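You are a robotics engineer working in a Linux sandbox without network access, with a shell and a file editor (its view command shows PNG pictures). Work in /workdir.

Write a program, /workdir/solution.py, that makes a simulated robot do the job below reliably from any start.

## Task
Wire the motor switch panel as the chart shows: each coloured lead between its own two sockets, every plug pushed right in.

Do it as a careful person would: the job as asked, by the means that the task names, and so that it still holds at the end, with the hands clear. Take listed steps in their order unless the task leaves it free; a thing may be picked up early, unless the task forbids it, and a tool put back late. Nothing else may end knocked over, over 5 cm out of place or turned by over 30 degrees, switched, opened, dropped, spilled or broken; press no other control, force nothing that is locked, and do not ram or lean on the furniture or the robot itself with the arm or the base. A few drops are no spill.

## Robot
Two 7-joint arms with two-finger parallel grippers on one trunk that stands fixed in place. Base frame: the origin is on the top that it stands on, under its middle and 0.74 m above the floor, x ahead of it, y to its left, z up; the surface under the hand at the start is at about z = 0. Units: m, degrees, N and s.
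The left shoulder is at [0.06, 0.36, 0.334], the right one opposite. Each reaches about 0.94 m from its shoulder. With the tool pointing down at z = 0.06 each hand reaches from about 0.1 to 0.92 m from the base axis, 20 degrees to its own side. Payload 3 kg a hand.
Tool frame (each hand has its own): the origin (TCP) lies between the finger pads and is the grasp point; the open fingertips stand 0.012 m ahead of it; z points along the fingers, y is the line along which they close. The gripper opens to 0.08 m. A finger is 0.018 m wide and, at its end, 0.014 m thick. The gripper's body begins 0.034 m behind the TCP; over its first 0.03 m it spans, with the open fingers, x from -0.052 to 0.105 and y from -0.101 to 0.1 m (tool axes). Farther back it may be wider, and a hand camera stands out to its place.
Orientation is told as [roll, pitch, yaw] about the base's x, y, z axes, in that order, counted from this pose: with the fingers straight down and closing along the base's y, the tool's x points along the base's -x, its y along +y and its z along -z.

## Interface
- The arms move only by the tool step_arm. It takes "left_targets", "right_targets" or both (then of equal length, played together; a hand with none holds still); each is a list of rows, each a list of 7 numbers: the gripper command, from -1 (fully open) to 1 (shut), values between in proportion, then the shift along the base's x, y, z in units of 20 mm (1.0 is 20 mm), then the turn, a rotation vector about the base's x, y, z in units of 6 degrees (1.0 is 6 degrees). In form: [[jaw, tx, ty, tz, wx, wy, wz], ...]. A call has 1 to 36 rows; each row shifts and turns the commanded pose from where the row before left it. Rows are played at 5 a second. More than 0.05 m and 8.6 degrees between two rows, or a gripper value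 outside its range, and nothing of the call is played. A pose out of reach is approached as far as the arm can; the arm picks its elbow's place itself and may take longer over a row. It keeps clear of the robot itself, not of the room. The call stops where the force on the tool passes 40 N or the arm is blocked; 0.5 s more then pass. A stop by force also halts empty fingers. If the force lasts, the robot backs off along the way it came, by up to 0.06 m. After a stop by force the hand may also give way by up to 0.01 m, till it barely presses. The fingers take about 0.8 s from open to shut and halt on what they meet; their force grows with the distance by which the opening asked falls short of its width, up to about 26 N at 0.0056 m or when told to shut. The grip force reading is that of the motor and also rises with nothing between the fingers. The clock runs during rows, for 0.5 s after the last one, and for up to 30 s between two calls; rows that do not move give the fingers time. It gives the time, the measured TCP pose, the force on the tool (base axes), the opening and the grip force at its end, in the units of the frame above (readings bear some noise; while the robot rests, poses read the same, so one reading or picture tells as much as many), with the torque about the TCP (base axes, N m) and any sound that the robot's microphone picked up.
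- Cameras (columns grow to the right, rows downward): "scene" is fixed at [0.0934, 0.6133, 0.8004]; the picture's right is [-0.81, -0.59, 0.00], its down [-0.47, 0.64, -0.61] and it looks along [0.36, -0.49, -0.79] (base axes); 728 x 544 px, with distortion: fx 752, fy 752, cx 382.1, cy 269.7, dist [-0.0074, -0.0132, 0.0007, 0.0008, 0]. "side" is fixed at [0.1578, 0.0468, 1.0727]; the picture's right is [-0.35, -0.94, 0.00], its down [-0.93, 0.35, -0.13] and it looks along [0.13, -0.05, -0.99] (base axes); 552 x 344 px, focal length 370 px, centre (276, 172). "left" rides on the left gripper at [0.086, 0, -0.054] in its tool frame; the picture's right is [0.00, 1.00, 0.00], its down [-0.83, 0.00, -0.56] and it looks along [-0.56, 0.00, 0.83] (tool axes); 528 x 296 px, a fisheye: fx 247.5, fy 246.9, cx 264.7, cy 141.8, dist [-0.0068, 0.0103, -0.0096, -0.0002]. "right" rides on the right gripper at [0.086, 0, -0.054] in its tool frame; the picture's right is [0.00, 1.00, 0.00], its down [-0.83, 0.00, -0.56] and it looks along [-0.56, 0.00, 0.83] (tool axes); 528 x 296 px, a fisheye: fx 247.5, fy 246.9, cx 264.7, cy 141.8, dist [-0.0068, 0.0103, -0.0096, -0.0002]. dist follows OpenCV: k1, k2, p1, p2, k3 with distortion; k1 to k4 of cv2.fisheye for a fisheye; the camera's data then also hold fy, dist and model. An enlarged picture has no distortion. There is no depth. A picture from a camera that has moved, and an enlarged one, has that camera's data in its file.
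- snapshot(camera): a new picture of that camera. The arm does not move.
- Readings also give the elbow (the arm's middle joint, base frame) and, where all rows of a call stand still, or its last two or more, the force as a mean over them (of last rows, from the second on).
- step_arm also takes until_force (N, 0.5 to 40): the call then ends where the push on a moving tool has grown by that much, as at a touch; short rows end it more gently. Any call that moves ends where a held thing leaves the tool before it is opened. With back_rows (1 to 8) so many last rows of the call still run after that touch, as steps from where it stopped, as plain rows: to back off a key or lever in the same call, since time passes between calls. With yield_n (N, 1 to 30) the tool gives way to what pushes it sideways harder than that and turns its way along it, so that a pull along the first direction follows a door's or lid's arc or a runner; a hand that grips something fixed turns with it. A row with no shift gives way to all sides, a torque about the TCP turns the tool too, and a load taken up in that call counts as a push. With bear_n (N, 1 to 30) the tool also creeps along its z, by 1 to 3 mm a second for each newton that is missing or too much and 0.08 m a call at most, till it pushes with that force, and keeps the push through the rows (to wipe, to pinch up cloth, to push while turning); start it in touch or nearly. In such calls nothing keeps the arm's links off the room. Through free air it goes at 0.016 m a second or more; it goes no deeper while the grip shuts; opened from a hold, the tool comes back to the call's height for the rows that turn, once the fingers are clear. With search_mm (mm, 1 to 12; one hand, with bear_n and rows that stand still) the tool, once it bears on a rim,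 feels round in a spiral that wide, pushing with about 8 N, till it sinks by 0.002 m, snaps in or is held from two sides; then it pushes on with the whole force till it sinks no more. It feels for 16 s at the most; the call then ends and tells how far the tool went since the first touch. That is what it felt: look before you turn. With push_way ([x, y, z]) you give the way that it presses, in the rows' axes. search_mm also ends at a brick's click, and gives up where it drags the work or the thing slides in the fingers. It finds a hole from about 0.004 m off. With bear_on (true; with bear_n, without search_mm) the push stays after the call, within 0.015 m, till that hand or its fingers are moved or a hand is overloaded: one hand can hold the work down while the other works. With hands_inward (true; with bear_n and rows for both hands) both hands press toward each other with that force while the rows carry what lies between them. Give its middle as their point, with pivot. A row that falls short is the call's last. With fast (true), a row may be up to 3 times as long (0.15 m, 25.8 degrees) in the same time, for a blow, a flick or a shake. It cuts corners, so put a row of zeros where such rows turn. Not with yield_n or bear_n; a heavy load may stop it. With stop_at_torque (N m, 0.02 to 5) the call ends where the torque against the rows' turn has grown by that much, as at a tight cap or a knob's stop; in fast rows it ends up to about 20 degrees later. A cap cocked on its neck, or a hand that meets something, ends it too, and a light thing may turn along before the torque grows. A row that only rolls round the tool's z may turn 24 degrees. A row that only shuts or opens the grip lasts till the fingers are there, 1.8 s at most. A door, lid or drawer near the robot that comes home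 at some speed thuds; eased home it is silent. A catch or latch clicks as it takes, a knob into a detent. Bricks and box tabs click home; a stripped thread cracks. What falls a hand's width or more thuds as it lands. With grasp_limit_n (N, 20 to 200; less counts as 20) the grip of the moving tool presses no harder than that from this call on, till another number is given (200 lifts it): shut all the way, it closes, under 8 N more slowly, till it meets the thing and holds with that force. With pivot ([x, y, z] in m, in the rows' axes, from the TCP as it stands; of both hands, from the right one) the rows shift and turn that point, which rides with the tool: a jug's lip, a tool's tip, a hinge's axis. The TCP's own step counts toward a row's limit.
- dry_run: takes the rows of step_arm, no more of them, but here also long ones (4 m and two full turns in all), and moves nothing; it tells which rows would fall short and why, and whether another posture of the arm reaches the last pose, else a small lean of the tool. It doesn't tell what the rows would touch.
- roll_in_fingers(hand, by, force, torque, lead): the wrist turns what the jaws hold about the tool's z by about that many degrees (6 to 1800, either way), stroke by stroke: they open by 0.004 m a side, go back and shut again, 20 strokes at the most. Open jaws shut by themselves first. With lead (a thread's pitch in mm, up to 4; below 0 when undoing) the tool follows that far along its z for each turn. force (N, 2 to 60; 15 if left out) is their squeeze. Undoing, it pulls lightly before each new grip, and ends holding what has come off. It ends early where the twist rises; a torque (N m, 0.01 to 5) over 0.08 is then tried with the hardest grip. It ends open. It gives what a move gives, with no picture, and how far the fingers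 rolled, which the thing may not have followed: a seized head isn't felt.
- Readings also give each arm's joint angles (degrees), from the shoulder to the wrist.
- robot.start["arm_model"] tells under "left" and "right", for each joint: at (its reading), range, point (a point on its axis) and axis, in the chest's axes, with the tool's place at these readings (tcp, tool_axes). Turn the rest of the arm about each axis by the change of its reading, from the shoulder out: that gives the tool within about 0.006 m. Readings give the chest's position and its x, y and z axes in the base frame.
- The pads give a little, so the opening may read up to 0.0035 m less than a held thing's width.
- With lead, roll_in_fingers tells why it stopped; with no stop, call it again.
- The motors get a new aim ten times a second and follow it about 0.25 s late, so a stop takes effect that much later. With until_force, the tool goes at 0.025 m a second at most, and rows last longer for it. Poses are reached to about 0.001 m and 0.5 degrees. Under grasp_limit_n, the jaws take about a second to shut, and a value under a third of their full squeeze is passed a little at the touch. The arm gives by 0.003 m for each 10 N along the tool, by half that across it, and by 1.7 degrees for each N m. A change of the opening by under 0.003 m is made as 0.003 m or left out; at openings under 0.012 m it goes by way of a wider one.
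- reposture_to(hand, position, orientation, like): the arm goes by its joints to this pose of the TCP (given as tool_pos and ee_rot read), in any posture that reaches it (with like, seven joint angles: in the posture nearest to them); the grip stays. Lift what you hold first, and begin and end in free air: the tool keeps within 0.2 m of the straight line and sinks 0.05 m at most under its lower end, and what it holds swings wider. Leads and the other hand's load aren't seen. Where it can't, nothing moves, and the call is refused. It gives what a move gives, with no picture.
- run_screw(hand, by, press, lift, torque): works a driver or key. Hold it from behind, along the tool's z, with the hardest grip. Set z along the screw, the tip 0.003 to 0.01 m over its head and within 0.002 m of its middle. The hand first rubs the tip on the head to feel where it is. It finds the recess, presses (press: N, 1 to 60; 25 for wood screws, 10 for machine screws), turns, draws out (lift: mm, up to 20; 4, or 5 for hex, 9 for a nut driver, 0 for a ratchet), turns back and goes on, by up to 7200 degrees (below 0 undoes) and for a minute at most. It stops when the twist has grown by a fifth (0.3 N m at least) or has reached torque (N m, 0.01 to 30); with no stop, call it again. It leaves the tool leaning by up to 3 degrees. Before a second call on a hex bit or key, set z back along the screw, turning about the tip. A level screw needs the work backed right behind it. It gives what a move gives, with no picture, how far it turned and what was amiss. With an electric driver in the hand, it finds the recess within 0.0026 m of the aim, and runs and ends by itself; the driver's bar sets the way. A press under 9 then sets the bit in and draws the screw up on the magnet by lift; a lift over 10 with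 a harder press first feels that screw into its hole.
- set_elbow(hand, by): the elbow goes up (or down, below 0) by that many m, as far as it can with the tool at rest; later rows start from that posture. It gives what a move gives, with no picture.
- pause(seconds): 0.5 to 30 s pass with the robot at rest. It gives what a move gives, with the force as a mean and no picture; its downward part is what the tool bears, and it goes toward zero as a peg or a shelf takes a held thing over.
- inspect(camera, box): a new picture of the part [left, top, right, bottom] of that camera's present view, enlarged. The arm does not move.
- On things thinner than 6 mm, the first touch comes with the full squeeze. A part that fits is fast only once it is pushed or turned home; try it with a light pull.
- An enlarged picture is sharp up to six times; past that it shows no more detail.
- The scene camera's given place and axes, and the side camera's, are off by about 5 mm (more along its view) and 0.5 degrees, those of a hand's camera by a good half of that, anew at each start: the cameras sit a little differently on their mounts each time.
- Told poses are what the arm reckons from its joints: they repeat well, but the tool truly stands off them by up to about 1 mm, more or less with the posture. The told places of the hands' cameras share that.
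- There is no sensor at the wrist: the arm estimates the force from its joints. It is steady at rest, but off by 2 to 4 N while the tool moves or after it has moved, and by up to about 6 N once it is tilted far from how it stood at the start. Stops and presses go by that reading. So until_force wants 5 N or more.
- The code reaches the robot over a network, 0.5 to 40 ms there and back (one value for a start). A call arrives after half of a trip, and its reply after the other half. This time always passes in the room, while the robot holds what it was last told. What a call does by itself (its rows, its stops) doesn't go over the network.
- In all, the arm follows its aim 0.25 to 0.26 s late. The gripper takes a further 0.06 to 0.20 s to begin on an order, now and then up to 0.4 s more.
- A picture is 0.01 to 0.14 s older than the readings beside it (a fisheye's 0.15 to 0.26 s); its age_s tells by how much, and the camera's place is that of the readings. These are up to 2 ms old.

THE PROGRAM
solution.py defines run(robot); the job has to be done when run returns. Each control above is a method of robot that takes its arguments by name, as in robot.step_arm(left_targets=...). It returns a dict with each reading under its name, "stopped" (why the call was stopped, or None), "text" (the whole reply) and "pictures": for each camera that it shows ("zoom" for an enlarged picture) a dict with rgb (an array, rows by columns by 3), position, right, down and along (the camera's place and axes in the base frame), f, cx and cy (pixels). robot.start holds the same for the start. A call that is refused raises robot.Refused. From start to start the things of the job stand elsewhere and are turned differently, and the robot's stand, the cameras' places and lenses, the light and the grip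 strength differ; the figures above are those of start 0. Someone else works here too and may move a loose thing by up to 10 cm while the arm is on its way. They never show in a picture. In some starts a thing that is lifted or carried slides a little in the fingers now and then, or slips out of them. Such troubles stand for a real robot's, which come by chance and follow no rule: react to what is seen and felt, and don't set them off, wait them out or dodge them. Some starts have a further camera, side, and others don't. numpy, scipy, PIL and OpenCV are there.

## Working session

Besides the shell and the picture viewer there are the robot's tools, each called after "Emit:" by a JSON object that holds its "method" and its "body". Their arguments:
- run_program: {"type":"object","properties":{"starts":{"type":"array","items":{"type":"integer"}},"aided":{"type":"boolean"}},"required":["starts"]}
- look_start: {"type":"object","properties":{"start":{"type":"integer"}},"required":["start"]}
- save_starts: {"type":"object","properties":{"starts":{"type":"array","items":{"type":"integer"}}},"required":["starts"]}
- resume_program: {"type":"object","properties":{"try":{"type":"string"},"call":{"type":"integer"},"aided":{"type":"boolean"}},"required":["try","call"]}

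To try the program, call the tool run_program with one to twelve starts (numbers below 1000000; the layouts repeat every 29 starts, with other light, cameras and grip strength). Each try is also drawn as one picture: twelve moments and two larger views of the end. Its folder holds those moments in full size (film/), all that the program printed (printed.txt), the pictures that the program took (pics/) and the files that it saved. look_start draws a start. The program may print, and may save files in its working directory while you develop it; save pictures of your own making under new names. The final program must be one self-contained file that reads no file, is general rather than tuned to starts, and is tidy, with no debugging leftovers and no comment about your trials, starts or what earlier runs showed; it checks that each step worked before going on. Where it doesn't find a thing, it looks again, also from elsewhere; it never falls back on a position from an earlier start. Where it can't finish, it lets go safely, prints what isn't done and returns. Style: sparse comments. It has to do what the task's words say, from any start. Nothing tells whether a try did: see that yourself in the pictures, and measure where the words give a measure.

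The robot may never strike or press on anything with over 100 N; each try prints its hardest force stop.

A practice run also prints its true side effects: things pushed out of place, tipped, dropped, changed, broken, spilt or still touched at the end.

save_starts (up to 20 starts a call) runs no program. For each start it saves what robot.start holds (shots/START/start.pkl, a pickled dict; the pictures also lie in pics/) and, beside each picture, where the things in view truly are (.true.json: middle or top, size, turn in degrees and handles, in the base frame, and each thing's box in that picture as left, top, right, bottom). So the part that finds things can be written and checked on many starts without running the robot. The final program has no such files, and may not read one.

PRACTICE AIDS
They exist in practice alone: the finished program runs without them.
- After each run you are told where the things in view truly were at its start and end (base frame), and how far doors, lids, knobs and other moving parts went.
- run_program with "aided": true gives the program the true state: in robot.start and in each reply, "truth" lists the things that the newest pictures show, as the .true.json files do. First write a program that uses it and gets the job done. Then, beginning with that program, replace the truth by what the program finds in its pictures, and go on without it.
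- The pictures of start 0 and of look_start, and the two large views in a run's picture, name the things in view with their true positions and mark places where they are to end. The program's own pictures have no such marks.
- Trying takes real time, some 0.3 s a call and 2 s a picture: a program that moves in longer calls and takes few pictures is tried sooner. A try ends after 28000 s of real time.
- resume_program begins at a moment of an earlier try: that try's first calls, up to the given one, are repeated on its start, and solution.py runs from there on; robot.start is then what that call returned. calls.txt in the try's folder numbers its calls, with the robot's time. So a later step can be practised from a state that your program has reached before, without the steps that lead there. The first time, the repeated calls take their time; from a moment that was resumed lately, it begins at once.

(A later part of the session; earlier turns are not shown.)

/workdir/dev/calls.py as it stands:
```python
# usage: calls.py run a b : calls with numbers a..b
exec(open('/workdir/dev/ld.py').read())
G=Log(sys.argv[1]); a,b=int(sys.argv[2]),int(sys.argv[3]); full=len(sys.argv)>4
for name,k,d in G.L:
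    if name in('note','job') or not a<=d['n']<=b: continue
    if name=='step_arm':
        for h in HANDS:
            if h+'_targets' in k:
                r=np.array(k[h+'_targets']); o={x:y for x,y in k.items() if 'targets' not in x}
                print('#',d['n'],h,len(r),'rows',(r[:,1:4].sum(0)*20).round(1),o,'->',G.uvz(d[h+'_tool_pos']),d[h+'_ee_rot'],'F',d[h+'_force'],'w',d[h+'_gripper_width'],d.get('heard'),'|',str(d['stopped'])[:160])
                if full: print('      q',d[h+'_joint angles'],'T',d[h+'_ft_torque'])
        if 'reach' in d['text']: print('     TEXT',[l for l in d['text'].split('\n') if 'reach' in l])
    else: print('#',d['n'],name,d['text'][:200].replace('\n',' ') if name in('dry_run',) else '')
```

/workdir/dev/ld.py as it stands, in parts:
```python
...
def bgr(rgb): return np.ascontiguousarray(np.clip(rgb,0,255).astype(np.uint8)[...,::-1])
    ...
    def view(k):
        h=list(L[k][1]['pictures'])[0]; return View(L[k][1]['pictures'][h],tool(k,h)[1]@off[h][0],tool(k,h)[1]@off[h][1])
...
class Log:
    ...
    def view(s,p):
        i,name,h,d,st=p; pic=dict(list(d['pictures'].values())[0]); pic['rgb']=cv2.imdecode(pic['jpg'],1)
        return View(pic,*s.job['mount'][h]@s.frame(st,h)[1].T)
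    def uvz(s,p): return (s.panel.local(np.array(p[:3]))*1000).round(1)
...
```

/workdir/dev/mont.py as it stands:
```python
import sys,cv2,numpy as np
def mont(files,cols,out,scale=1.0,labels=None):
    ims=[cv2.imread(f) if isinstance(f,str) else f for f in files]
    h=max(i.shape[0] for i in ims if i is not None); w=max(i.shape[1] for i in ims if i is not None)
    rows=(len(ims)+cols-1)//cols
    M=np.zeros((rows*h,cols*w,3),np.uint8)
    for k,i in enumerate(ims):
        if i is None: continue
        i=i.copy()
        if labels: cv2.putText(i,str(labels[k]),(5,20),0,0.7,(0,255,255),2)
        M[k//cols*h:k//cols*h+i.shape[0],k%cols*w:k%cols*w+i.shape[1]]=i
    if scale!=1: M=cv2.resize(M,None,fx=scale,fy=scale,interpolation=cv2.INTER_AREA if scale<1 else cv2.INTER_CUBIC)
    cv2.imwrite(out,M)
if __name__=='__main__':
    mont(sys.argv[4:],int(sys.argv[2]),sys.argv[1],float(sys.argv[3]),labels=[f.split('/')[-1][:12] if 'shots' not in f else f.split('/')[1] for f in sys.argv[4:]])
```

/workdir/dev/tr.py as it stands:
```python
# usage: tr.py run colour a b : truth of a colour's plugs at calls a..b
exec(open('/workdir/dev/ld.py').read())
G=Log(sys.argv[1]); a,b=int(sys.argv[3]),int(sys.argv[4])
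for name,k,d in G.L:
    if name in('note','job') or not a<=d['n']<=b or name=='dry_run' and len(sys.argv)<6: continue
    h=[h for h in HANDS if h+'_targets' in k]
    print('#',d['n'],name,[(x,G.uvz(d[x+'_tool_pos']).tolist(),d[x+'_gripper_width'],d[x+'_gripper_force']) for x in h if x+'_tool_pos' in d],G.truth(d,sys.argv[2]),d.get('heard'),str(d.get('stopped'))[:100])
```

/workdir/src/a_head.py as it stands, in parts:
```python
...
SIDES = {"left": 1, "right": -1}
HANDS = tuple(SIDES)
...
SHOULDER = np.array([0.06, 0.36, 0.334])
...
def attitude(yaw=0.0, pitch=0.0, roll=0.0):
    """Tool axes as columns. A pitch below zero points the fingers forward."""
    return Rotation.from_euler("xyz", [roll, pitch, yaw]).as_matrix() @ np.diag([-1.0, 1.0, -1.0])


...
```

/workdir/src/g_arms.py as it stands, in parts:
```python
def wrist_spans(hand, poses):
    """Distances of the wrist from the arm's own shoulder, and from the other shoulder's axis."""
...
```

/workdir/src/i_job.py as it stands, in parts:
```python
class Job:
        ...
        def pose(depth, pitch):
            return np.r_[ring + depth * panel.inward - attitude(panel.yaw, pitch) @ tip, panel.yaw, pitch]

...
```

```bash
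cd /workdir; python3 dev/tr.py 022_start25 green 283 325 | cut -c1-220; python3 dev/calls.py 022_start25 293 303 | cut -c1-200;  python3 dev/calls.py 022_start25 161 165 | cut -c1-250; python3 dev/calls.py 022_start1 264 272 | cut -c1-200; cat dev/zooms.py
```

```text
# 283 snapshot [] ['[  -8. -261.   50.]y0t91', '[ -23. -300.    7.]y9t82'] None None
# 284 reposture_to [] ['[  -8. -261.   50.]y0t91', '[ -23. -300.    7.]y9t82'] None None
# 286 step_arm [('left', [-107.4, 781.0, 333.9], 0.0203, 0.0), ('right', [-49.9, -306.5, 105.3], 0.0203, 0.1)] ['[  -8. -261.   50.]y0t91', '[ -23. -300.    7.]y9t82'] None None
# 287 snapshot [] ['[  -8. -261.   50.]y0t91', '[ -23. -300.    7.]y9t82'] None None
# 289 step_arm [('right', [-44.1, -303.9, 63.0], 0.0203, 0.1)] ['[  -8. -261.   50.]y0t91', '[ -23. -300.    7.]y9t82'] None None
# 290 step_arm [('right', [-43.2, -305.3, 15.5], 0.0203, 0.1)] ['[  -8. -261.   50.]y0t91', '[ -23. -300.    7.]y9t82'] None None
# 291 step_arm [('right', [-44.0, -304.4, 15.4], 0.0101, 40.8)] ['[  -8. -261.   50.]y0t91', '[ -23. -300.    7.]y10t82'] None None
# 292 step_arm [('right', [-49.8, -158.6, 46.2], 0.0101, 40.6)] ['[  -8. -261.   50.]y0t91', '[ -28. -159.   38.]y-3t82'] None None
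# 293 inspect [] ['[  -8. -261.   50.]y0t91', '[ -29. -159.   38.]y-3t82'] None None
# 294 step_arm [('right', [-57.1, -158.7, 56.9], 0.0101, 40.3)] ['[  -8. -261.   50.]y0t91', '[ -36. -159.   48.]y-3t81'] None None
# 295 step_arm [('right', [-45.0, -158.8, 57.0], 0.0101, 41.0)] ['[  -8. -261.   50.]y0t91', '[ -24. -159.   48.]y-4t81'] None None
# 296 step_arm [('right', [-39.2, -158.9, 55.2], 0.0101, 40.7)] ['[  -8. -261.   50.]y0t91', '[ -23. -159.   47.]y-3t81'] None None
# 297 step_arm [('right', [-39.6, -158.4, 57.4], 0.0101, 41.2)] ['[  -8. -261.   50.]y0t91', '[ -24. -159.   50.]y-3t83'] None None
# 298 step_arm [('right', [-39.6, -158.4, 57.4], 0.0199, 0.1)] ['[  -8. -261.   50.]y0t91', '[ -40. -169.    8.]y33t75'] None None
# 299 step_arm [('right', [-39.6, -158.4, 57.3], 0.0, 31.1)] ['[  -8. -261.   50.]y0t91', '[ -40. -169.    8.]y33t75'] None None
# 300 step_arm [('right', [-25.3, -158.4, 57.3], 0.0, 31.5)] ['[  -8. -261.   50.]y0t91', '[ -40. -169.    8.]y33t75'] None None
# 301 step_arm [('right', [-9.7, -158.3, 57.8], 0.0, 31.3)] ['[  -8. -261.   50.]y0t91', '[ -40. -169.    8.]y33t75'] None None
# 302 step_arm [('right', [-60.6, -158.1, 57.5], 0.0, 31.2)] ['[  -8. -261.   50.]y0t91', '[ -40. -169.    8.]y33t75'] None None
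# 303 step_arm [('right', [-49.5, -159.0, 45.3], 0.0, 31.8)] ['[  -8. -261.   50.]y0t91', '[ -40. -169.    8.]y33t75'] None None
# 304 step_arm [('right', [-49.5, -158.9, 45.3], 0.0199, 0.0)] ['[  -8. -261.   50.]y0t91', '[ -40. -169.    8.]y33t75'] None None
# 305 step_arm [('right', [-49.6, -159.2, 80.7], 0.0199, 0.1)] ['[  -8. -261.   50.]y0t91', '[ -40. -169.    8.]y33t75'] None None
# 306 step_arm [('left', [-63.7, 611.8, 319.2], 0.0203, 0.0), ('right', [-49.8, -158.3, 135.0], 0.0199, 0.1)] ['[  -8. -261.   50.]y0t91', '[ -40. -169.    8.]y33t75'] None None
# 307 step_arm [('right', [-50.0, -159.1, 135.7], 0.0199, 0.0)] ['[  -8. -261.   50.]y0t91', '[ -40. -169.    8.]y33t75'] None None
# 308 step_arm [('right', [-51.1, -158.5, 138.8], 0.0199, 0.0)] ['[  -8. -261.   50.]y0t91', '[ -40. -169.    8.]y33t75'] None None
# 309 step_arm [('right', [-53.7, -158.3, 170.4], 0.0199, 0.1)] ['[  -8. -261.   50.]y0t91', '[ -40. -169.    8.]y33t75'] None None
# 310 reposture_to [] ['[  -8. -261.   50.]y0t91', '[ -40. -169.    8.]y33t75'] None None
# 311 step_arm [('left', [-0.6, 360.2, 300.2], 0.0203, 0.0), ('right', [0.5, -359.7, 299.7], 0.0199, 0.0)] ['[  -8. -261.   50.]y0t91', '[ -40. -169.    8.]y33t75'] None None
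# 312 snapshot [] ['[  -8. -261.   50.]y0t91', '[ -40. -169.    8.]y33t75'] None None
# 313 snapshot [] ['[  -8. -261.   50.]y0t91', '[ -40. -169.    8.]y33t75'] None None
# 315 step_arm [('left', [-62.7, -169.8, 106.7], 0.0203, 0.0), ('right', [-107.7, -498.1, 335.1], 0.0199, 0.0)] ['[  -8. -261.   50.]y0t91', '[ -40. -169.    8.]y33t75'] None None
# 316 snapshot [] ['[  -8. -261.   50.]y0t91', '[ -40. -169.    8.]y33t75'] None None
# 318 step_arm [('left', [-49.6, -172.8, 64.7], 0.0283, 0.1)] ['[  -8. -261.   50.]y0t91', '[ -40. -169.    8.]y33t75'] None None
# 319 step_arm [('left', [-49.8, -173.6, 14.9], 0.0283, 0.2)] ['[  -8. -261.   50.]y0t91', '[ -40. -169.    8.]y33t75'] None None
# 320 step_arm [('left', [-49.9, -173.7, 14.9], 0.0109, 41.2)] ['[  -8. -261.   50.]y0t91', '[ -39. -174.    9.]y17t76'] None None
# 321 step_arm [('left', [-47.1, -157.7, 46.3], 0.0109, 41.4)] ['[  -8. -261.   50.]y0t91', '[ -37. -158.   40.]y17t76'] None None
# 322 inspect [] ['[  -8. -261.   50.]y0t91', '[ -37. -158.   40.]y17t76'] None None
# 323 step_arm [('left', [-44.3, -157.1, 54.8], 0.0109, 41.3)] ['[  -8. -261.   50.]y0t91', '[ -33. -158.   52.]y-1t91'] None None
# 324 step_arm [('left', [-43.9, -157.1, 53.8], 0.0109, 41.0)] ['[  -8. -261.   50.]y0t91', '[ -33. -158.   51.]y-1t91'] None None
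# 325 step_arm [('left', [-31.2, -157.4, 52.9], 0.0109, 40.9)] ['[  -8. -261.   50.]y0t91', '[ -20. -159.   50.]y-1t91'] None None
# 293 inspect 
# 294 right 3 rows [-7.1  0.3 11.6] {} -> [ -57.1 -158.7   56.9] [-0.1, -13.7, -0.1] F [-0.2, 0.0, -0.8] w 0.0101 None | None
# 295 right 5 rows [15.  0.  0.] {'until_force': 13} -> [ -45.  -158.8   57. ] [-0.1, -13.4, 0.0] F [-10.5, -0.6, -0.4] w 0.0101 None | None
# 296 right 5 rows [15.  0.  0.] {'until_force': 33} -> [ -39.2 -158.9   55.2] [-0.2, -12.2, 0.2] F [-35.0, -0.4, 2.6] w 0.0101 None | None
# 297 right 4 rows [-12.4  -0.    0. ] {} -> [ -39.6 -158.4   57.4] [-0.1, -13.8, 0.0] F [-1.3, -1.1, -1.2] w 0.0101 None | None
# 298 right 1 rows [0. 0. 0.] {} -> [ -39.6 -158.4   57.4] [-0.1, -13.8, 0.0] F [-1.3, -1.2, -1.1] w 0.0199 None | None
# 299 right 1 rows [0. 0. 0.] {} -> [ -39.6 -158.4   57.3] [-0.1, -13.8, 0.0] F [-1.4, -1.3, -1.2] w 0.0 None | None
# 300 right 5 rows [14.2  0.   0. ] {'until_force': 33} -> [ -25.3 -158.4   57.3] [-0.1, -13.8, 0.0] F [-1.8, -2.0, -1.6] w 0.0 None | None
# 301 right 6 rows [16.4  0.   0. ] {'until_force': 33} -> [  -9.7 -158.3   57.8] [-0.1, -13.7, 0.0] F [-5.2, -0.6, -0.3] w 0.0 None | None
# 302 right 14 rows [-52.3  -0.    0. ] {} -> [ -60.6 -158.1   57.5] [-0.1, -13.8, 0.0] F [0.9, 0.4, -0.5] w 0.0 None | None
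# 303 right 4 rows [ 11.1  -0.3 -11.6] {} -> [ -49.5 -159.    45.3] [-0.1, -14.4, 0.0] F [-1.3, -0.6, -0.3] w 0.0 None | None
# 161 dry_run every row is in reach
# 162 left 2 rows [ 11.6   1.6 -43.8] {} -> [-70.   70.5  59.5] [0.1, 0.4, -11.7] F [-1.5, -0.8, -2.3] w 0.0206 None | None
# 163 left 11 rows [ -0.2   1.3 -46.3] {'until_force': 10} -> [-70.9  71.2  17. ] [0.1, 0.3, -11.7] F [-0.8, -1.0, 0.9] w 0.0206 None | stopped in row 11 (left hand): the force on the tool changed by as much as was asked; the commanded pose now lies 
# 164 left 14 rows [ 70.8 288.8 283. ] {} -> [ -0.2 360.7 299. ] [-0.1, 24.0, 0.0] F [1.2, -1.7, 0.3] w 0.0206 None | None
# 164 right 14 rows [107.9 138.6 -35. ] {} -> [   0.6 -358.6  298.7] [0.1, 24.2, 0.1] F [0.0, -1.6, -0.1] w 0.0206 None | None
# 165 snapshot 
# 264 dry_run every row is in reach
# 265 left 16 rows [   0.3 -511.1 -194.8] {} -> [ -31.5 -260.9  104.7] [-0.1, 0.0, 0.1] F [-0.4, -1.0, 0.5] w 0.0204 None | None
# 265 right 16 rows [ -31.2 -348.4   35. ] {} -> [ -61.9 -601.4  333.6] [0.2, 0.4, 0.2] F [-1.8, -2.2, -2.3] w 0.0201 None | None
# 266 left 4 rows [10.  0.  2.] {} -> [ -21.6 -261.4  107.6] [-0.3, -14.5, 0.4] F [-0.2, -0.9, 0.8] w 0.0204 None | None
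# 267 left 11 rows [  0.3   0.4 -48.7] {'until_force': 10} -> [ -21.3 -260.4   58.2] [-0.3, -14.4, 0.3] F [0.0, 0.3, 2.4] w 0.0204 None | None
# 268 left 1 rows [0. 0. 0.] {} -> [ -21.4 -260.2   58.1] [-0.2, -14.4, 0.4] F [-0.6, 1.2, 2.5] w 0.0105 None | None
# 269 left 9 rows [-35.3  -0.2   0. ] {} -> [ -56.  -259.9   57.4] [-0.3, -14.4, 0.3] F [2.1, -0.4, 0.9] w 0.0105 pop | None
# 270 left 27 rows [ 59.2 -25.1 276.7] {} -> [   2.2 -285.2  334.2] [-0.3, -14.1, 0.1] F [-0.2, 0.8, 0.9] w 0.0105 None | None
# 271 left 21 rows [ -50.1   24.8 -289.6] {} -> [ -47.5 -260.7   45.6] [-0.4, -14.4, 0.3] F [-0.9, -0.3, -0.3] w 0.0105 None | None
# 272 inspect 
# usage: zooms.py run:n ... (n = call number of the inspect, or all)
exec(open('/workdir/dev/ld.py').read())
def fits(run):
    G=Log(run); out=[]
    for i,(name,k,d) in enumerate(G.L):
        if name=='note' and k=='fit':
            p=[p for p in G.pics if p[0]<i and p[1]=='inspect'][-1]; out.append((G,p,d))
    return out
def draw(G,p,plug,ring=None):
    V=G.view(p); im=bgr(V.rgb*1.3); pts,_=plug_outline(V,plug[None])
    for q in V.project(pts[0]): cv2.circle(im,tuple(q.round().astype(int)),2,(255,0,255),-1)
    for q in V.project(plug[:3]+np.array([[TIP],[0.018]])*plug_axis(plug)): cv2.circle(im,tuple(q.round().astype(int)),2,(0,255,255),-1)
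    if ring is not None:
        t=np.linspace(0,6.28,16)[:,None]
        for q in V.project(ring+RING*(np.cos(t)*G.panel.left+np.sin(t)*UP)): cv2.circle(im,tuple(q.round().astype(int)),1,(0,255,0),-1)
    return im
if __name__=='__main__':
    ims=[];lab=[]
    for arg in sys.argv[1:]:
        run,_,sel=arg.partition(':')
        for G,p,d in fits(run):
            if not sel or str(p[3]['n']) in sel.split(','): ims.append(draw(G,p,d['plug'],d['ring'])); lab.append(f"{run[4:]} #{p[3]['n']}")
    mont(ims,3,'/workdir/tmp/a.png',1,lab)
```

```bash
cd /workdir; python3 dev/zooms.py 022_start25:293,322,127 022_start27:447 022_start26:412,169; cat > dev/enter.py <<'E'
exec(open('/workdir/dev/ld.py').read())
rows=[]
for run in sys.argv[1:]:
    G=Log(run)
    for i,(name,k,d) in enumerate(G.L):
        if name=='step_arm': st=d; kk=k
        if name=='note' and k=='plan': hand=d['hand']; col=d['colour']
        if name=='note' and k=='fit': f0=np.array(st[hand+'_force']); ring=d['ring']
        if name=='note' and k=='enter':
            T=[t for t in st.get('truth',[]) if t['name']==col+' plug']
            td=np.nan
            if T: td=G.uvz(min(T,key=lambda t:np.linalg.norm(t['centre']-ring))['centre'])[0]+26
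            nxt=[(e[1],round(e[2]['depth']*1000,1),e[2].get('snapped')) for e in G.L[i+1:i+8] if e[0]=='note' and e[1] in('push','search')]
            rows.append((round(d['depth']*1000,1),round(td,1),round((np.array(st[hand+'_force'])-f0)@G.panel.inward,1),bool(st['stopped']),run,st['n'],col,nxt))
rows.sort()
for r in rows:
    if r[0]<10.2 or r[2]<-5 or len(r[-1])!=1: print(*r)
print(len(rows),np.percentile([r[0] for r in rows],[10,50,90]),np.percentile([r[2] for r in rows],[10,50,90]))
E
python3 dev/enter.py $(cd runs; ls -d 017_* 022_*) | cut -c1-200
```

```text
-0.3 2.8 -1.1 True 017_start8 267 black [('search', np.float64(9.8), None), ('push', np.float64(14.0), True)]
0.8 nan 1.5 True 017_start4 148 white [('search', np.float64(10.0), None), ('push', np.float64(15.0), True)]
1.2 2.7 2.5 True 017_start8 308 green [('search', np.float64(11.0), None), ('push', np.float64(15.7), True)]
1.5 0.6 0.5 True 022_start28 174 red [('search', np.float64(10.9), None), ('push', np.float64(15.5), True)]
2.3 2.7 1.4 True 022_start27 55 blue [('search', np.float64(11.9), None), ('push', np.float64(16.7), True)]
2.5 nan -0.3 True 017_start19 147 white [('search', np.float64(8.6), None), ('push', np.float64(11.6), False), ('push', np.float64(12.6), False)]
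2.6 4.4 -0.6 True 017_start8 210 red [('search', np.float64(11.4), None), ('push', np.float64(15.9), True)]
2.8 3.4 0.2 True 022_start1 214 black [('search', np.float64(11.4), None), ('push', np.float64(16.0), True)]
2.9 5.7 -2.3 True 017_start8 358 green [('search', np.float64(9.7), None), ('push', np.float64(14.1), True)]
3.6 4.1 0.3 True 022_start1 174 red [('search', np.float64(12.6), None), ('push', np.float64(17.4), True)]
4.2 nan -1.5 True 017_start19 157 white [('search', np.float64(4.9), None)]
6.8 10.9 -1.8 True 022_start1 234 black [('push', np.float64(11.8), True)]
7.1 5.8 -6.2 False 017_start27 96 yellow [('push', np.float64(17.9), True)]
7.2 9.7 -9.9 False 022_start1 294 green [('push', np.float64(13.1), True)]
7.4 7.9 -2.6 False 017_start27 434 green [('push', np.float64(14.9), True)]
7.6 nan -6.3 False 017_start4 168 white [('push', np.float64(18.3), True)]
7.7 nan -5.8 False 017_start26 472 white [('push', np.float64(18.3), True)]
7.8 10.1 -9.4 False 017_start27 252 black [('push', np.float64(13.6), True)]
7.9 nan -4.8 False 017_start19 196 white [('push', np.float64(19.1), True)]
7.9 7.0 -4.9 False 022_start1 74 blue [('push', np.float64(18.9), True)]
8.0 7.1 -4.6 False 022_start25 217 black [('push', np.float64(18.7), True)]
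8.0 10.5 -8.9 False 022_start27 493 green [('push', np.float64(14.1), True)]
8.1 10.2 -8.0 False 022_start1 312 green [('push', np.float64(13.7), True)]
8.2 7.2 -2.6 False 022_start25 71 blue [('push', np.float64(19.9), True)]
8.3 nan -1.5 False 017_start26 453 white [('push', np.float64(17.0), True)]
8.3 2.2 -10.5 False 022_start25 295 green [('push', np.float64(14.0), False), ('push', np.float64(28.1), False)]
8.3 7.4 -2.1 False 017_start26 511 black [('push', np.float64(17.7), True)]
8.3 8.8 -3.3 False 017_start4 247 red [('push', np.float64(16.5), True)]
8.3 9.9 -6.4 False 017_start27 307 green [('push', np.float64(14.5), True)]
8.3 9.9 -5.6 False 017_start27 346 green [('push', np.float64(14.6), True)]
8.5 8.0 -4.6 False 017_start8 54 blue [('push', np.float64(17.3), True)]
8.5 8.5 -2.7 False 017_start26 394 blue [('push', np.float64(17.6), True)]
8.5 9.8 -3.1 False 017_start19 276 red [('push', np.float64(15.2), True)]
8.6 8.8 -2.4 False 017_start19 88 blue [('push', np.float64(16.8), True)]
8.6 9.1 -3.5 False 017_start8 112 yellow [('push', np.float64(17.2), True)]
8.6 9.7 -6.4 False 022_start1 275 green [('push', np.float64(15.1), True)]
8.7 10.3 -8.4 False 017_start26 671 green [('push', np.float64(15.1), True)]
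8.8 nan -3.0 False 017_start19 215 white [('push', np.float64(16.0), True)]
8.8 5.2 -5.8 False 022_start28 253 green [('push', np.float64(19.6), True)]
8.8 6.2 -3.1 False 022_start25 325 green [('push', np.float64(20.3), True)]
8.8 8.3 -7.0 False 022_start25 90 blue [('push', np.float64(18.9), True)]
8.8 9.9 -3.4 False 022_start27 115 yellow [('push', np.float64(15.7), True)]
8.8 nan -8.6 False 022_start28 153 white [('push', np.float64(14.3), True)]
8.9 9.1 -1.7 False 017_start8 93 yellow [('push', np.float64(17.6), True)]
9.0 7.6 -2.7 False 017_start26 531 red [('push', np.float64(18.1), True)]
9.0 8.8 -4.1 False 017_start4 288 green [('push', np.float64(17.3), True)]
9.0 9.0 -4.2 False 017_start27 115 yellow [('push', np.float64(17.3), True)]
9.0 9.2 -0.3 False 017_start19 255 black [('push', np.float64(17.2), True)]
9.0 9.3 -5.1 False 022_start27 474 green [('push', np.float64(16.0), True)]
9.0 10.3 -5.7 False 022_start27 217 black [('push', np.float64(15.5), True)]
9.1 8.4 -1.9 False 017_start26 433 yellow [('push', np.float64(17.1), True)]
9.1 8.9 -7.4 False 022_start28 194 red [('push', np.float64(15.3), True)]
9.1 9.6 -5.9 False 022_start1 55 blue [('push', np.float64(15.7), True)]
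9.1 9.8 -3.9 False 017_start4 188 black [('push', np.float64(16.5), True)]
9.1 10.1 -2.2 False 017_start19 236 black [('push', np.float64(15.5), True)]
9.1 10.2 -3.2 False 022_start27 382 red [('push', np.float64(16.9), True)]
9.1 10.8 -5.2 False 017_start4 89 blue [('push', np.float64(15.9), True)]
9.1 10.9 -5.6 False 017_start19 296 red [('push', np.float64(15.6), True)]
9.1 nan -4.9 False 017_start27 154 white [('push', np.float64(15.5), True)]
9.1 11.0 -5.4 False 022_start1 114 yellow [('push', np.float64(15.5), True)]
9.2 9.2 -3.2 False 022_start27 269 red [('push', np.float64(16.8), True)]
9.2 9.2 -2.3 False 017_start19 336 green [('push', np.float64(17.1), True)]
9.2 nan -6.7 False 017_start27 135 white [('push', np.float64(16.2), True)]
9.2 9.7 -8.0 False 022_start1 255 green [('push', np.float64(15.3), True)]
9.3 9.8 -6.4 False 017_start4 268 green [('push', np.float64(16.0), True)]
9.3 9.8 -4.8 False 017_start4 70 blue [('push', np.float64(16.6), True)]
9.3 nan -4.6 False 017_start8 151 white [('push', np.float64(17.6), True)]
9.3 nan -2.9 False 022_start27 135 white [('push', np.float64(20.1), True)]
9.4 9.3 -2.8 False 017_start26 651 green [('push', np.float64(17.5), True)]
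9.4 9.5 -4.4 False 017_start27 233 black [('push', np.float64(16.4), True)]
9.4 9.9 -2.8 False 017_start27 174 red [('push', np.float64(17.0), True)]
9.4 10.6 -5.6 False 017_start27 56 blue [('push', np.float64(16.1), True)]
9.4 nan -4.2 False 022_start27 154 white [('push', np.float64(17.2), True)]
9.5 9.4 -4.6 False 017_start26 375 blue [('push', np.float64(16.6), True)]
9.5 nan -6.1 False 022_start1 153 white [('push', np.float64(20.6), True)]
9.5 10.6 -7.1 False 022_start26 211 black [('push', np.float64(15.8), True)]
9.5 nan -7.9 False 022_start28 134 white [('push', np.float64(16.7), True)]
9.6 8.9 -3.5 False 017_start8 248 black [('push', np.float64(17.7), True)]
9.6 9.8 -3.8 False 017_start27 75 blue [('push', np.float64(17.9), True)]
9.6 10.2 -3.5 False 017_start8 131 yellow [('push', np.float64(17.2), True)]
9.6 10.5 -1.9 False 017_start8 73 blue [('push', np.float64(16.8), True)]
9.6 10.7 -5.8 False 017_start8 289 green [('push', np.float64(16.0), True)]
9.6 nan -3.8 False 022_start25 150 white [('push', np.float64(18.8), True)]
9.6 nan -5.0 False 022_start25 178 white [('push', np.float64(16.9), True)]
9.6 7.3 -2.6 False 022_start25 237 red [('push', np.float64(20.7), True)]
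9.6 nan -6.6 False 022_start26 172 white [('push', np.float64(20.0), True)]
9.6 4.2 -3.6 False 022_start26 415 red [('push', np.float64(21.8), True)]
9.6 8.7 -4.8 False 022_start28 74 blue [('push', np.float64(16.1), True)]
9.6 9.4 -2.9 False 022_start26 396 red [('push', np.float64(17.3), True)]
9.6 9.6 -3.2 False 022_start27 198 black [('push', np.float64(16.5), True)]
9.7 5.8 -3.3 False 017_start4 128 yellow [('push', np.float64(20.8), True)]
9.7 6.8 -3.6 False 022_start28 214 black [('push', np.float64(18.1), True)]
9.7 8.1 -3.2 False 022_start28 232 black [('push', np.float64(17.4), True)]
9.7 9.3 -2.9 False 017_start26 492 black [('push', np.float64(17.6), True)]
9.7 9.5 -1.7 False 017_start26 550 red [('push', np.float64(16.6), True)]
9.7 9.9 -3.6 False 017_start8 378 green [('push', np.float64(16.6), True)]
9.7 11.3 -12.3 False 017_start27 287 green [('push', np.float64(20.2), True)]
9.8 nan -5.8 False 017_start8 170 white [('push', np.float64(16.2), True)]
9.8 nan -2.4 False 022_start26 153 white [('push', np.float64(18.5), True)]
9.8 9.4 -2.7 False 022_start27 75 blue [('push', np.float64(18.1), True)]
9.9 9.8 -3.8 False 017_start4 207 black [('push', np.float64(16.7), True)]
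9.9 9.8 -3.0 False 017_start4 228 red [('push', np.float64(16.7), True)]
9.9 10.5 -4.0 False 017_start8 190 red [('push', np.float64(17.6), True)]
9.9 nan -3.3 False 022_start1 134 white [('push', np.float64(17.2), True)]
9.9 10.7 -4.9 False 022_start26 455 green [('push', np.float64(16.8), True)]
10.0 7.4 -3.4 False 017_start26 414 yellow [('push', np.float64(19.0), True)]
10.0 9.8 -3.5 False 022_start26 74 blue [('push', np.float64(17.6), True)]
10.0 10.1 -3.2 False 017_start19 69 blue [('push', np.float64(17.0), True)]
10.0 11.2 -2.7 False 022_start25 198 black [('push', np.float64(17.0), True)]
10.0 11.5 -5.9 False 017_start27 213 red [('push', np.float64(16.6), True)]
10.5 4.5 -1.2 False 022_start27 450 red [('push', np.float64(18.8), False), ('push', np.float64(22.9), True)]
10.5 9.6 -6.1 False 022_start28 95 yellow [('push', np.float64(17.8), True)]
11.9 11.0 -5.3 False 017_start19 127 yellow [('push', np.float64(18.1), True)]
133 [ 7.24  9.3  10.5 ] [-6.68 -3.6  -1.54]
```

View /workdir/tmp/a.png

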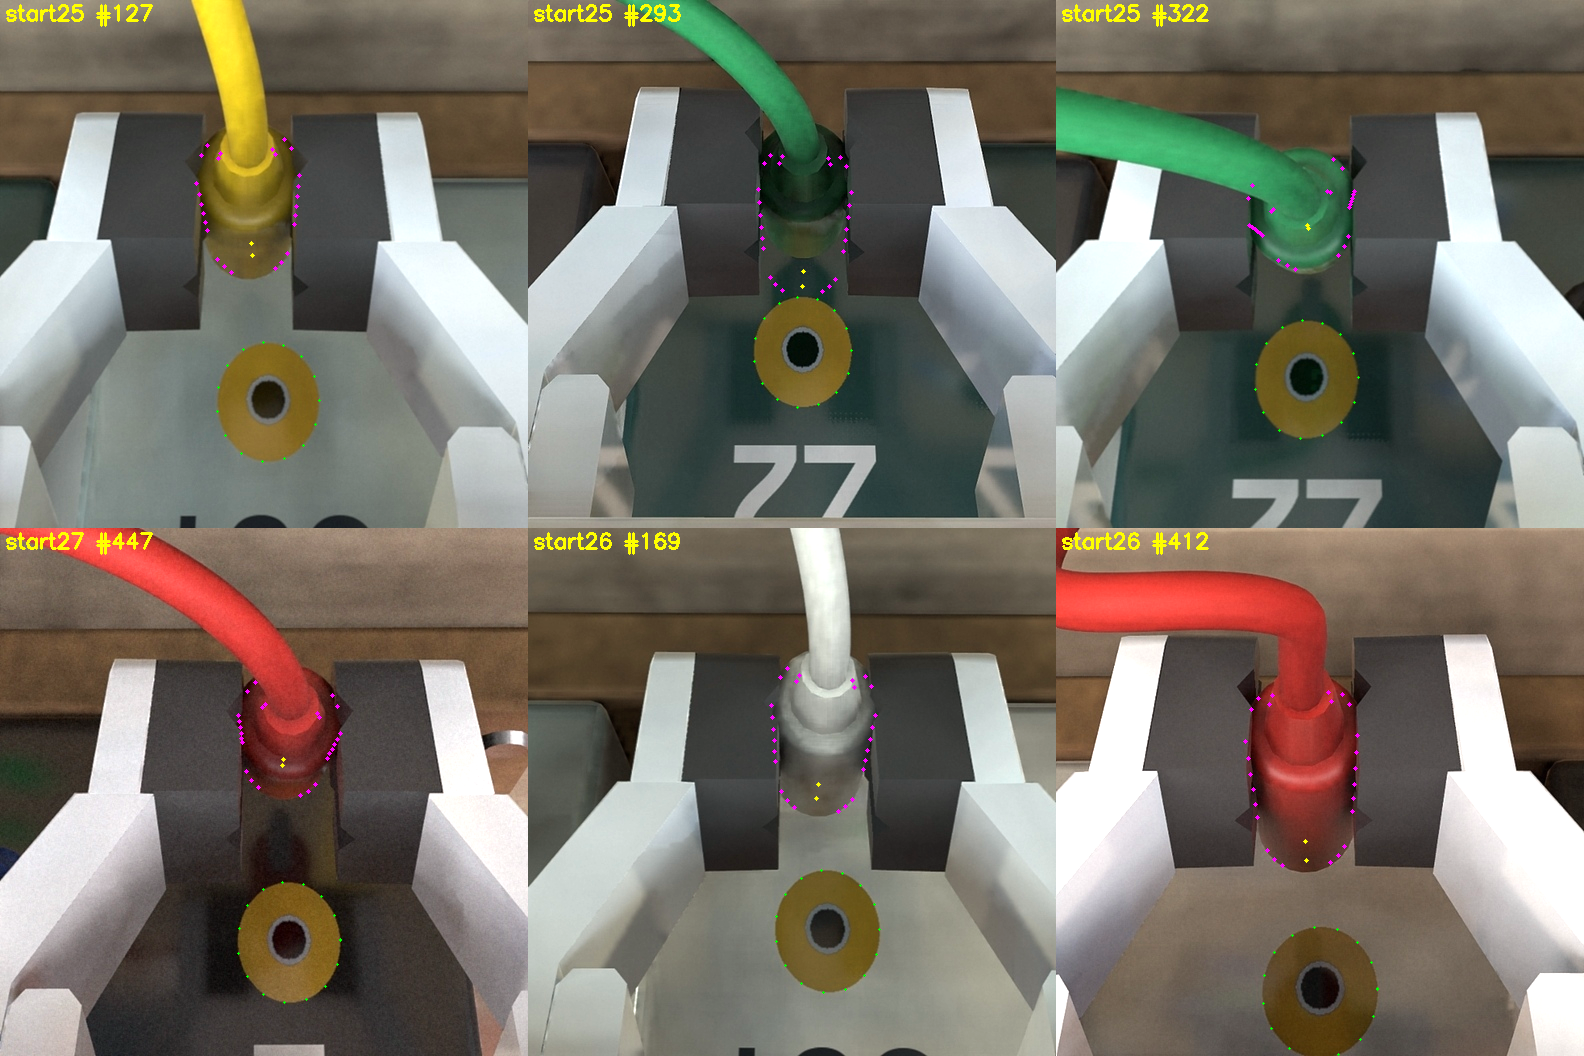

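```bash
cd /workdir; python3 dev/calls.py 022_start26 342 372 | cut -c1-250; python3 dev/tr.py 022_start26 red 345 368 | cut -c1-200
```

```text
# 342 left 29 rows [ 150.1  355.2 -195. ] {} -> [ 79.1 602.7 103.1] [-0.1, 0.1, -149.9] F [0.5, -1.8, 0.4] w 0.0202 None | None
# 342 right 29 rows [ -39.5 -498.3   35. ] {} -> [-110.2 -749.5  335.4] [0.0, 0.3, 0.4] F [0.6, 1.7, -1.7] w 0.0202 None | None
# 343 snapshot 
# 344 dry_run every row is in reach
# 345 left 5 rows [-10.7  -3.  -43.8] {} -> [ 68.6 598.6  59.8] [-0.1, 0.0, -129.9] F [1.2, 0.0, 0.0] w 0.0202 None | None
# 346 left 11 rows [  1.4   3.4 -46.6] {'until_force': 10} -> [ 69.9 602.1  13.3] [-0.1, 0.0, -129.9] F [0.8, -0.4, 1.4] w 0.0202 None | None
# 347 left 1 rows [0. 0. 0.] {} -> [ 70.  602.9  13. ] [-0.1, 0.0, -129.9] F [0.4, 0.4, -0.9] w 0.0026 None | None
# 348 left 36 rows [-25.8 -50.5 320.4] {} -> [ 44.5 551.8 334.2] [-0.2, 0.1, -0.2] F [0.2, 0.3, -0.4] w 0.0026 None | None
# 349 left 14 rows [75.5  0.1  0. ] {} -> [119.5 552.6 332.9] [-0.2, 0.0, -0.2] F [0.7, 0.7, 0.5] w 0.0026 None | None
# 350 left 18 rows [ -50.   -25.1 -300.8] {} -> [ 69.7 526.5  32.4] [-0.2, 0.0, -0.1] F [0.4, 0.5, -1.4] w 0.0026 None | None
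# 351 left 3 rows [1.3 3.5 1.8] {} -> [ 70.8 530.1  34.5] [-0.2, 0.0, 0.3] F [0.2, 0.8, 0.5] w 0.0026 None | None
# 352 left 5 rows [  0.   0. -20.] {'until_force': 6} -> [ 70.8 530.5  23.4] [-0.2, 0.0, 0.3] F [0.7, 0.1, 1.7] w 0.0026 None | stopped in row 5 (left hand): the force on the tool changed by as much as was asked; the commanded pose now lies on the ro
# 353 left 1 rows [0. 0. 0.] {} -> [ 70.3 531.3  24.1] [-0.3, 0.0, 0.3] F [-0.1, 0.7, 0.8] w 0.0118 None | stopped in row 1 (left hand): the force on the tool passed its limit at 40 N (the readings are from after the stop); the commanded pose is now 
# 354 left 2 rows [ 0.  0. 35.] {} -> [ 70.4 530.   58.7] [0.3, -0.1, 0.3] F [0.0, -0.4, -1.7] w 0.0197 None | None
# 355 left 14 rows [-139.8 -281.5  240.9] {} -> [-69.8 249.4 299.4] [0.1, 24.2, 0.1] F [1.4, 0.2, -1.8] w 0.0197 None | None
# 355 right 14 rows [ 39.5 498.3 -35. ] {} -> [ -70.1 -251.2  300.9] [0.0, 24.4, 0.5] F [1.5, 3.3, -2.7] w 0.0202 None | None
# 356 snapshot 
# 357 snapshot 
# 358 reposture_to 
# 359 left 5 rows [ 69.4 109.9  -0.2] {} -> [ -1.4 360.  299.5] [0.2, 24.0, 0.4] F [1.3, -0.3, -1.7] w 0.0197 None | None
# 359 right 5 rows [  70.2 -109.9    0. ] {} -> [   0.4 -361.4  300.3] [0.1, 24.4, 0.6] F [0.8, 2.8, -1.2] w 0.0202 None | None
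# 360 snapshot 
# 361 snapshot 
# 362 dry_run right hand would fall short: row 4, 5, 6, 7, 8, 9, 10, 11, 18 (row 4: the arm would meet the robot's body; short by 0.069 m and 10.0 degrees; another posture of the arm reaches the last pose)
# 363 dry_run right hand would fall short: row 4, 5, 6, 7, 8, 9, 10, 11 (row 4: the arm would meet the robot's body; short by 0.069 m and 10.0 degrees; no clear posture reaches the last pose from here; it does with
# 364 dry_run every row is in reach
# 365 left 36 rows [-108.5  171.6   35. ] {} -> [-109.7  531.2  335.1] [0.0, 0.2, 0.3] F [0.7, -0.2, -0.6] w 0.0197 None | None
# 365 right 36 rows [-104.   522.4  -96.3] {} -> [-103.5  161.2  203. ] [0.2, 4.4, -134.6] F [-0.6, -0.2, -2.0] w 0.0202 None | None
# 366 left 11 rows [0. 0. 0.] {} -> [-109.6  531.2  335.1] [0.0, 0.2, 0.3] F [0.8, 0.0, -0.5] w 0.0197 None | None
# 366 right 11 rows [-20.2 101.6 -98.7] {} -> [-123.6  261.9  104.5] [0.1, 0.3, -91.2] F [2.8, 0.7, -1.0] w 0.0202 None | None
# 367 snapshot 
# 368 dry_run every row is in reach
# 369 right 2 rows [ -0.6  -8.3 -43.8] {} -> [-123.7  254.4   61.1] [0.1, 0.3, -91.2] F [1.7, 1.2, -2.4] w 0.0262 None | None
# 370 right 11 rows [ -0.1   1.5 -47.9] {'until_force': 10} -> [-124.   255.5   12.6] [0.1, 0.3, -91.2] F [-0.3, 1.2, 0.6] w 0.0262 None | None
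# 371 right 1 rows [0. 0. 0.] {} -> [-124.   255.4   12.7] [0.1, 0.3, -91.2] F [-0.3, 1.3, 0.9] w 0.0101 None | None
# 372 right 36 rows [ 35.1   0.1 274.6] {} -> [-87.6 255.1 285.6] [0.0, -10.7, 94.4] F [1.5, 0.0, -2.2] w 0.0101 None | None
# 345 step_arm [('left', [68.6, 598.6, 59.8], 0.0202, 0.1)] ['[188. 559.   6.]y-31t90', '[181. 570.  21.]y5t115'] None None
# 346 step_arm [('left', [69.9, 602.1, 13.3], 0.0202, 0.1)] ['[188. 559.   6.]y-31t90', '[181. 570.  21.]y5t115'] None None
# 347 step_arm [('left', [70.0, 602.9, 13.0], 0.0026, 34.7)] ['[182. 564.   6.]y-41t90', '[176. 580.  21.]y13t115'] None None
# 348 step_arm [('left', [44.5, 551.8, 334.2], 0.0026, 35.0)] ['[ 16. 542. 212.]y90t9', '[ 56. 562. 191.]y81t20'] None None
# 349 step_arm [('left', [119.5, 552.6, 332.9], 0.0026, 35.3)] ['[ 74. 552. 213.]y87t4', '[145. 554. 189.]y80t16'] None None
# 350 step_arm [('left', [69.7, 526.5, 32.4], 0.0026, 35.1)] ['[ -7. 433.   8.]y66t77', '[ 81. 510.   6.]y86t90'] None None
# 351 step_arm [('left', [70.8, 530.1, 34.5], 0.0026, 34.7)] ['[ -5. 436.   8.]y66t76', '[ 81. 511.   6.]y93t90'] None None
# 352 step_arm [('left', [70.8, 530.5, 23.4], 0.0026, 34.7)] ['[ -6. 437.   7.]y68t81', '[ 81. 511.   6.]y93t90'] None stopped in row 5 (left hand): the force on the tool changed by as much as was ask
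# 353 step_arm [('left', [70.3, 531.3, 24.1], 0.0118, 0.0)] ['[ -7. 437.   7.]y70t82', '[ 84. 511.   6.]y74t90'] None stopped in row 1 (left hand): the force on the tool passed its limit at 40 N (the 
# 354 step_arm [('left', [70.4, 530.0, 58.7], 0.0197, 0.0)] ['[ -5. 439.   8.]y67t76', '[ 89. 517.   6.]y76t90'] None None
# 355 step_arm [('left', [-69.8, 249.4, 299.4], 0.0197, 0.0), ('right', [-70.1, -251.2, 300.9], 0.0202, 0.2)] ['[-92. 232. 175.]y77t6', '[-43. 239. 192.]y83t40'] None None
# 356 snapshot [] ['[-92. 233. 175.]y77t6', '[-43. 240. 192.]y84t41'] None None
# 357 snapshot [] ['[-91. 233. 175.]y77t6', '[-42. 240. 192.]y84t41'] None None
# 358 reposture_to [] ['[-126.  247.    6.]y71t90', '[-25. 269.   6.]y0t90'] thud, thud None
# 359 step_arm [('left', [-1.4, 360.0, 299.5], 0.0197, 0.1), ('right', [0.4, -361.4, 300.3], 0.0202, 0.1)] ['[-126.  247.    6.]y71t90', '[-25. 269.   6.]y0t90'] None None
# 360 snapshot [] ['[-126.  247.    6.]y71t90', '[-25. 269.   6.]y0t90'] None None
# 361 snapshot [] ['[-126.  247.    6.]y71t90', '[-25. 269.   6.]y0t90'] None None
# 365 step_arm [('left', [-109.7, 531.2, 335.1], 0.0197, 0.1), ('right', [-103.5, 161.2, 203.0], 0.0202, 0.1)] ['[-126.  247.    6.]y71t90', '[-25. 269.   6.]y0t90'] None None
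# 366 step_arm [('left', [-109.6, 531.2, 335.1], 0.0197, 0.0), ('right', [-123.6, 261.9, 104.5], 0.0202, 0.1)] ['[-126.  247.    6.]y71t90', '[-25. 269.   6.]y0t90'] None None
# 367 snapshot [] ['[-126.  247.    6.]y71t90', '[-25. 269.   6.]y0t90'] None None
```

```bash
cd /workdir; cat > dev/q6.py <<'E'
exec(open('/workdir/dev/ld.py').read())
R=[]
for run in sys.argv[1:]:
    G=Log(run)
    for i,(name,k,d) in enumerate(G.L):
        if name=='step_arm':
            for h in HANDS:
                if h+'_targets' in k:
                    r,p,y=np.radians(d[h+'_ee_rot']); pose=np.r_[d[h+'_tool_pos'],y,p]; q=d[h+'_joint angles']
                    tool=attitude(y,p)[:,2]; own=pose[:3]-0.207*tool-SHOULDER*[1,SIDES[h],1]
                    R.append((wrist_spans(h,pose)[0],own@tool,np.linalg.norm(np.cross(own,tool)),*q,pose[2],p,y,int(run[-2:].strip('t')),d['n']))
R=np.array(R); pickle.dump(R,open('/workdir/tmp/q6.pkl','wb'))
ok=(abs(R[:,5])<40)&(abs(R[:,7])<30)
span,a,b=R[:,0],R[:,1],R[:,2]-0.088
L1,L2=0.3266,0.3928
ang=np.degrees(np.arctan2(b,a)-np.arccos(np.clip((span**2+L2**2-L1**2)/(2*span*L2),-1,1)))
e=R[:,8]-ang
print(np.percentile(e[ok],[1,10,50,90,99]))
tw=(abs(R[:,5])>45)|(abs(R[:,7])>45)
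pred=ang+np.median(e[ok])
for lo in range(-20,60,5):
    m=(pred>=lo)&(pred<lo+5)&(R[:,10]<0.07)
    if m.any(): print(lo,m.sum(),'twisted',tw[m].mean().round(2),'max|q3|',abs(R[m,5]).max(),'max|q5|',abs(R[m,7]).max())
E
python3 dev/q6.py $(cd runs; ls -d 017_* 022_*)
```

```text
[-12.29 -12.1  -11.35  -9.15  -7.42]
-20 23 twisted 0.43 max|q3| 56.6 max|q5| 118.6
-15 36 twisted 0.44 max|q3| 46.4 max|q5| 112.5
-10 34 twisted 0.59 max|q3| 152.0 max|q5| 94.1
-5 60 twisted 0.42 max|q3| 146.0 max|q5| 89.0
0 58 twisted 0.48 max|q3| 148.4 max|q5| 65.3
5 136 twisted 0.41 max|q3| 142.8 max|q5| 80.0
10 221 twisted 0.22 max|q3| 140.2 max|q5| 66.1
15 217 twisted 0.24 max|q3| 130.7 max|q5| 71.7
20 199 twisted 0.04 max|q3| 136.0 max|q5| 66.2
25 211 twisted 0.04 max|q3| 132.1 max|q5| 61.2
30 138 twisted 0.07 max|q3| 41.1 max|q5| 64.7
35 138 twisted 0.07 max|q3| 141.2 max|q5| 47.3
40 92 twisted 0.11 max|q3| 140.2 max|q5| 47.2
45 37 twisted 0.0 max|q3| 27.5 max|q5| 36.2
50 18 twisted 0.0 max|q3| 34.9 max|q5| 40.0
```

```bash
cd /workdir; cat > dev/pv.py <<'E'
# usage: pv.py run:n,n ... : the hand picture taken last before call n (centre crop, enlarged)
exec(open('/workdir/dev/ld.py').read())
ims=[];lab=[]
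for arg in sys.argv[1:]:
    run,_,sel=arg.partition(':'); G=Log(run)
    for n in sel.split(','):
        p=[p for p in G.pics if p[3]['n']<=int(n) and p[1]=='snapshot'][-1]
        im=bgr(G.view(p).rgb)[40:296,134:394]; ims.append(cv2.resize(im,None,fx=2,fy=2,interpolation=cv2.INTER_CUBIC)); lab.append(f"{run[4:]} #{p[3]['n']}")
mont(ims,3,'/workdir/tmp/a.png',1,lab)
E
python3 dev/pv.py 022_start25:161,170,288 022_start27:234,277,323,332 022_start26:222,232
```

```text
(no output)
```

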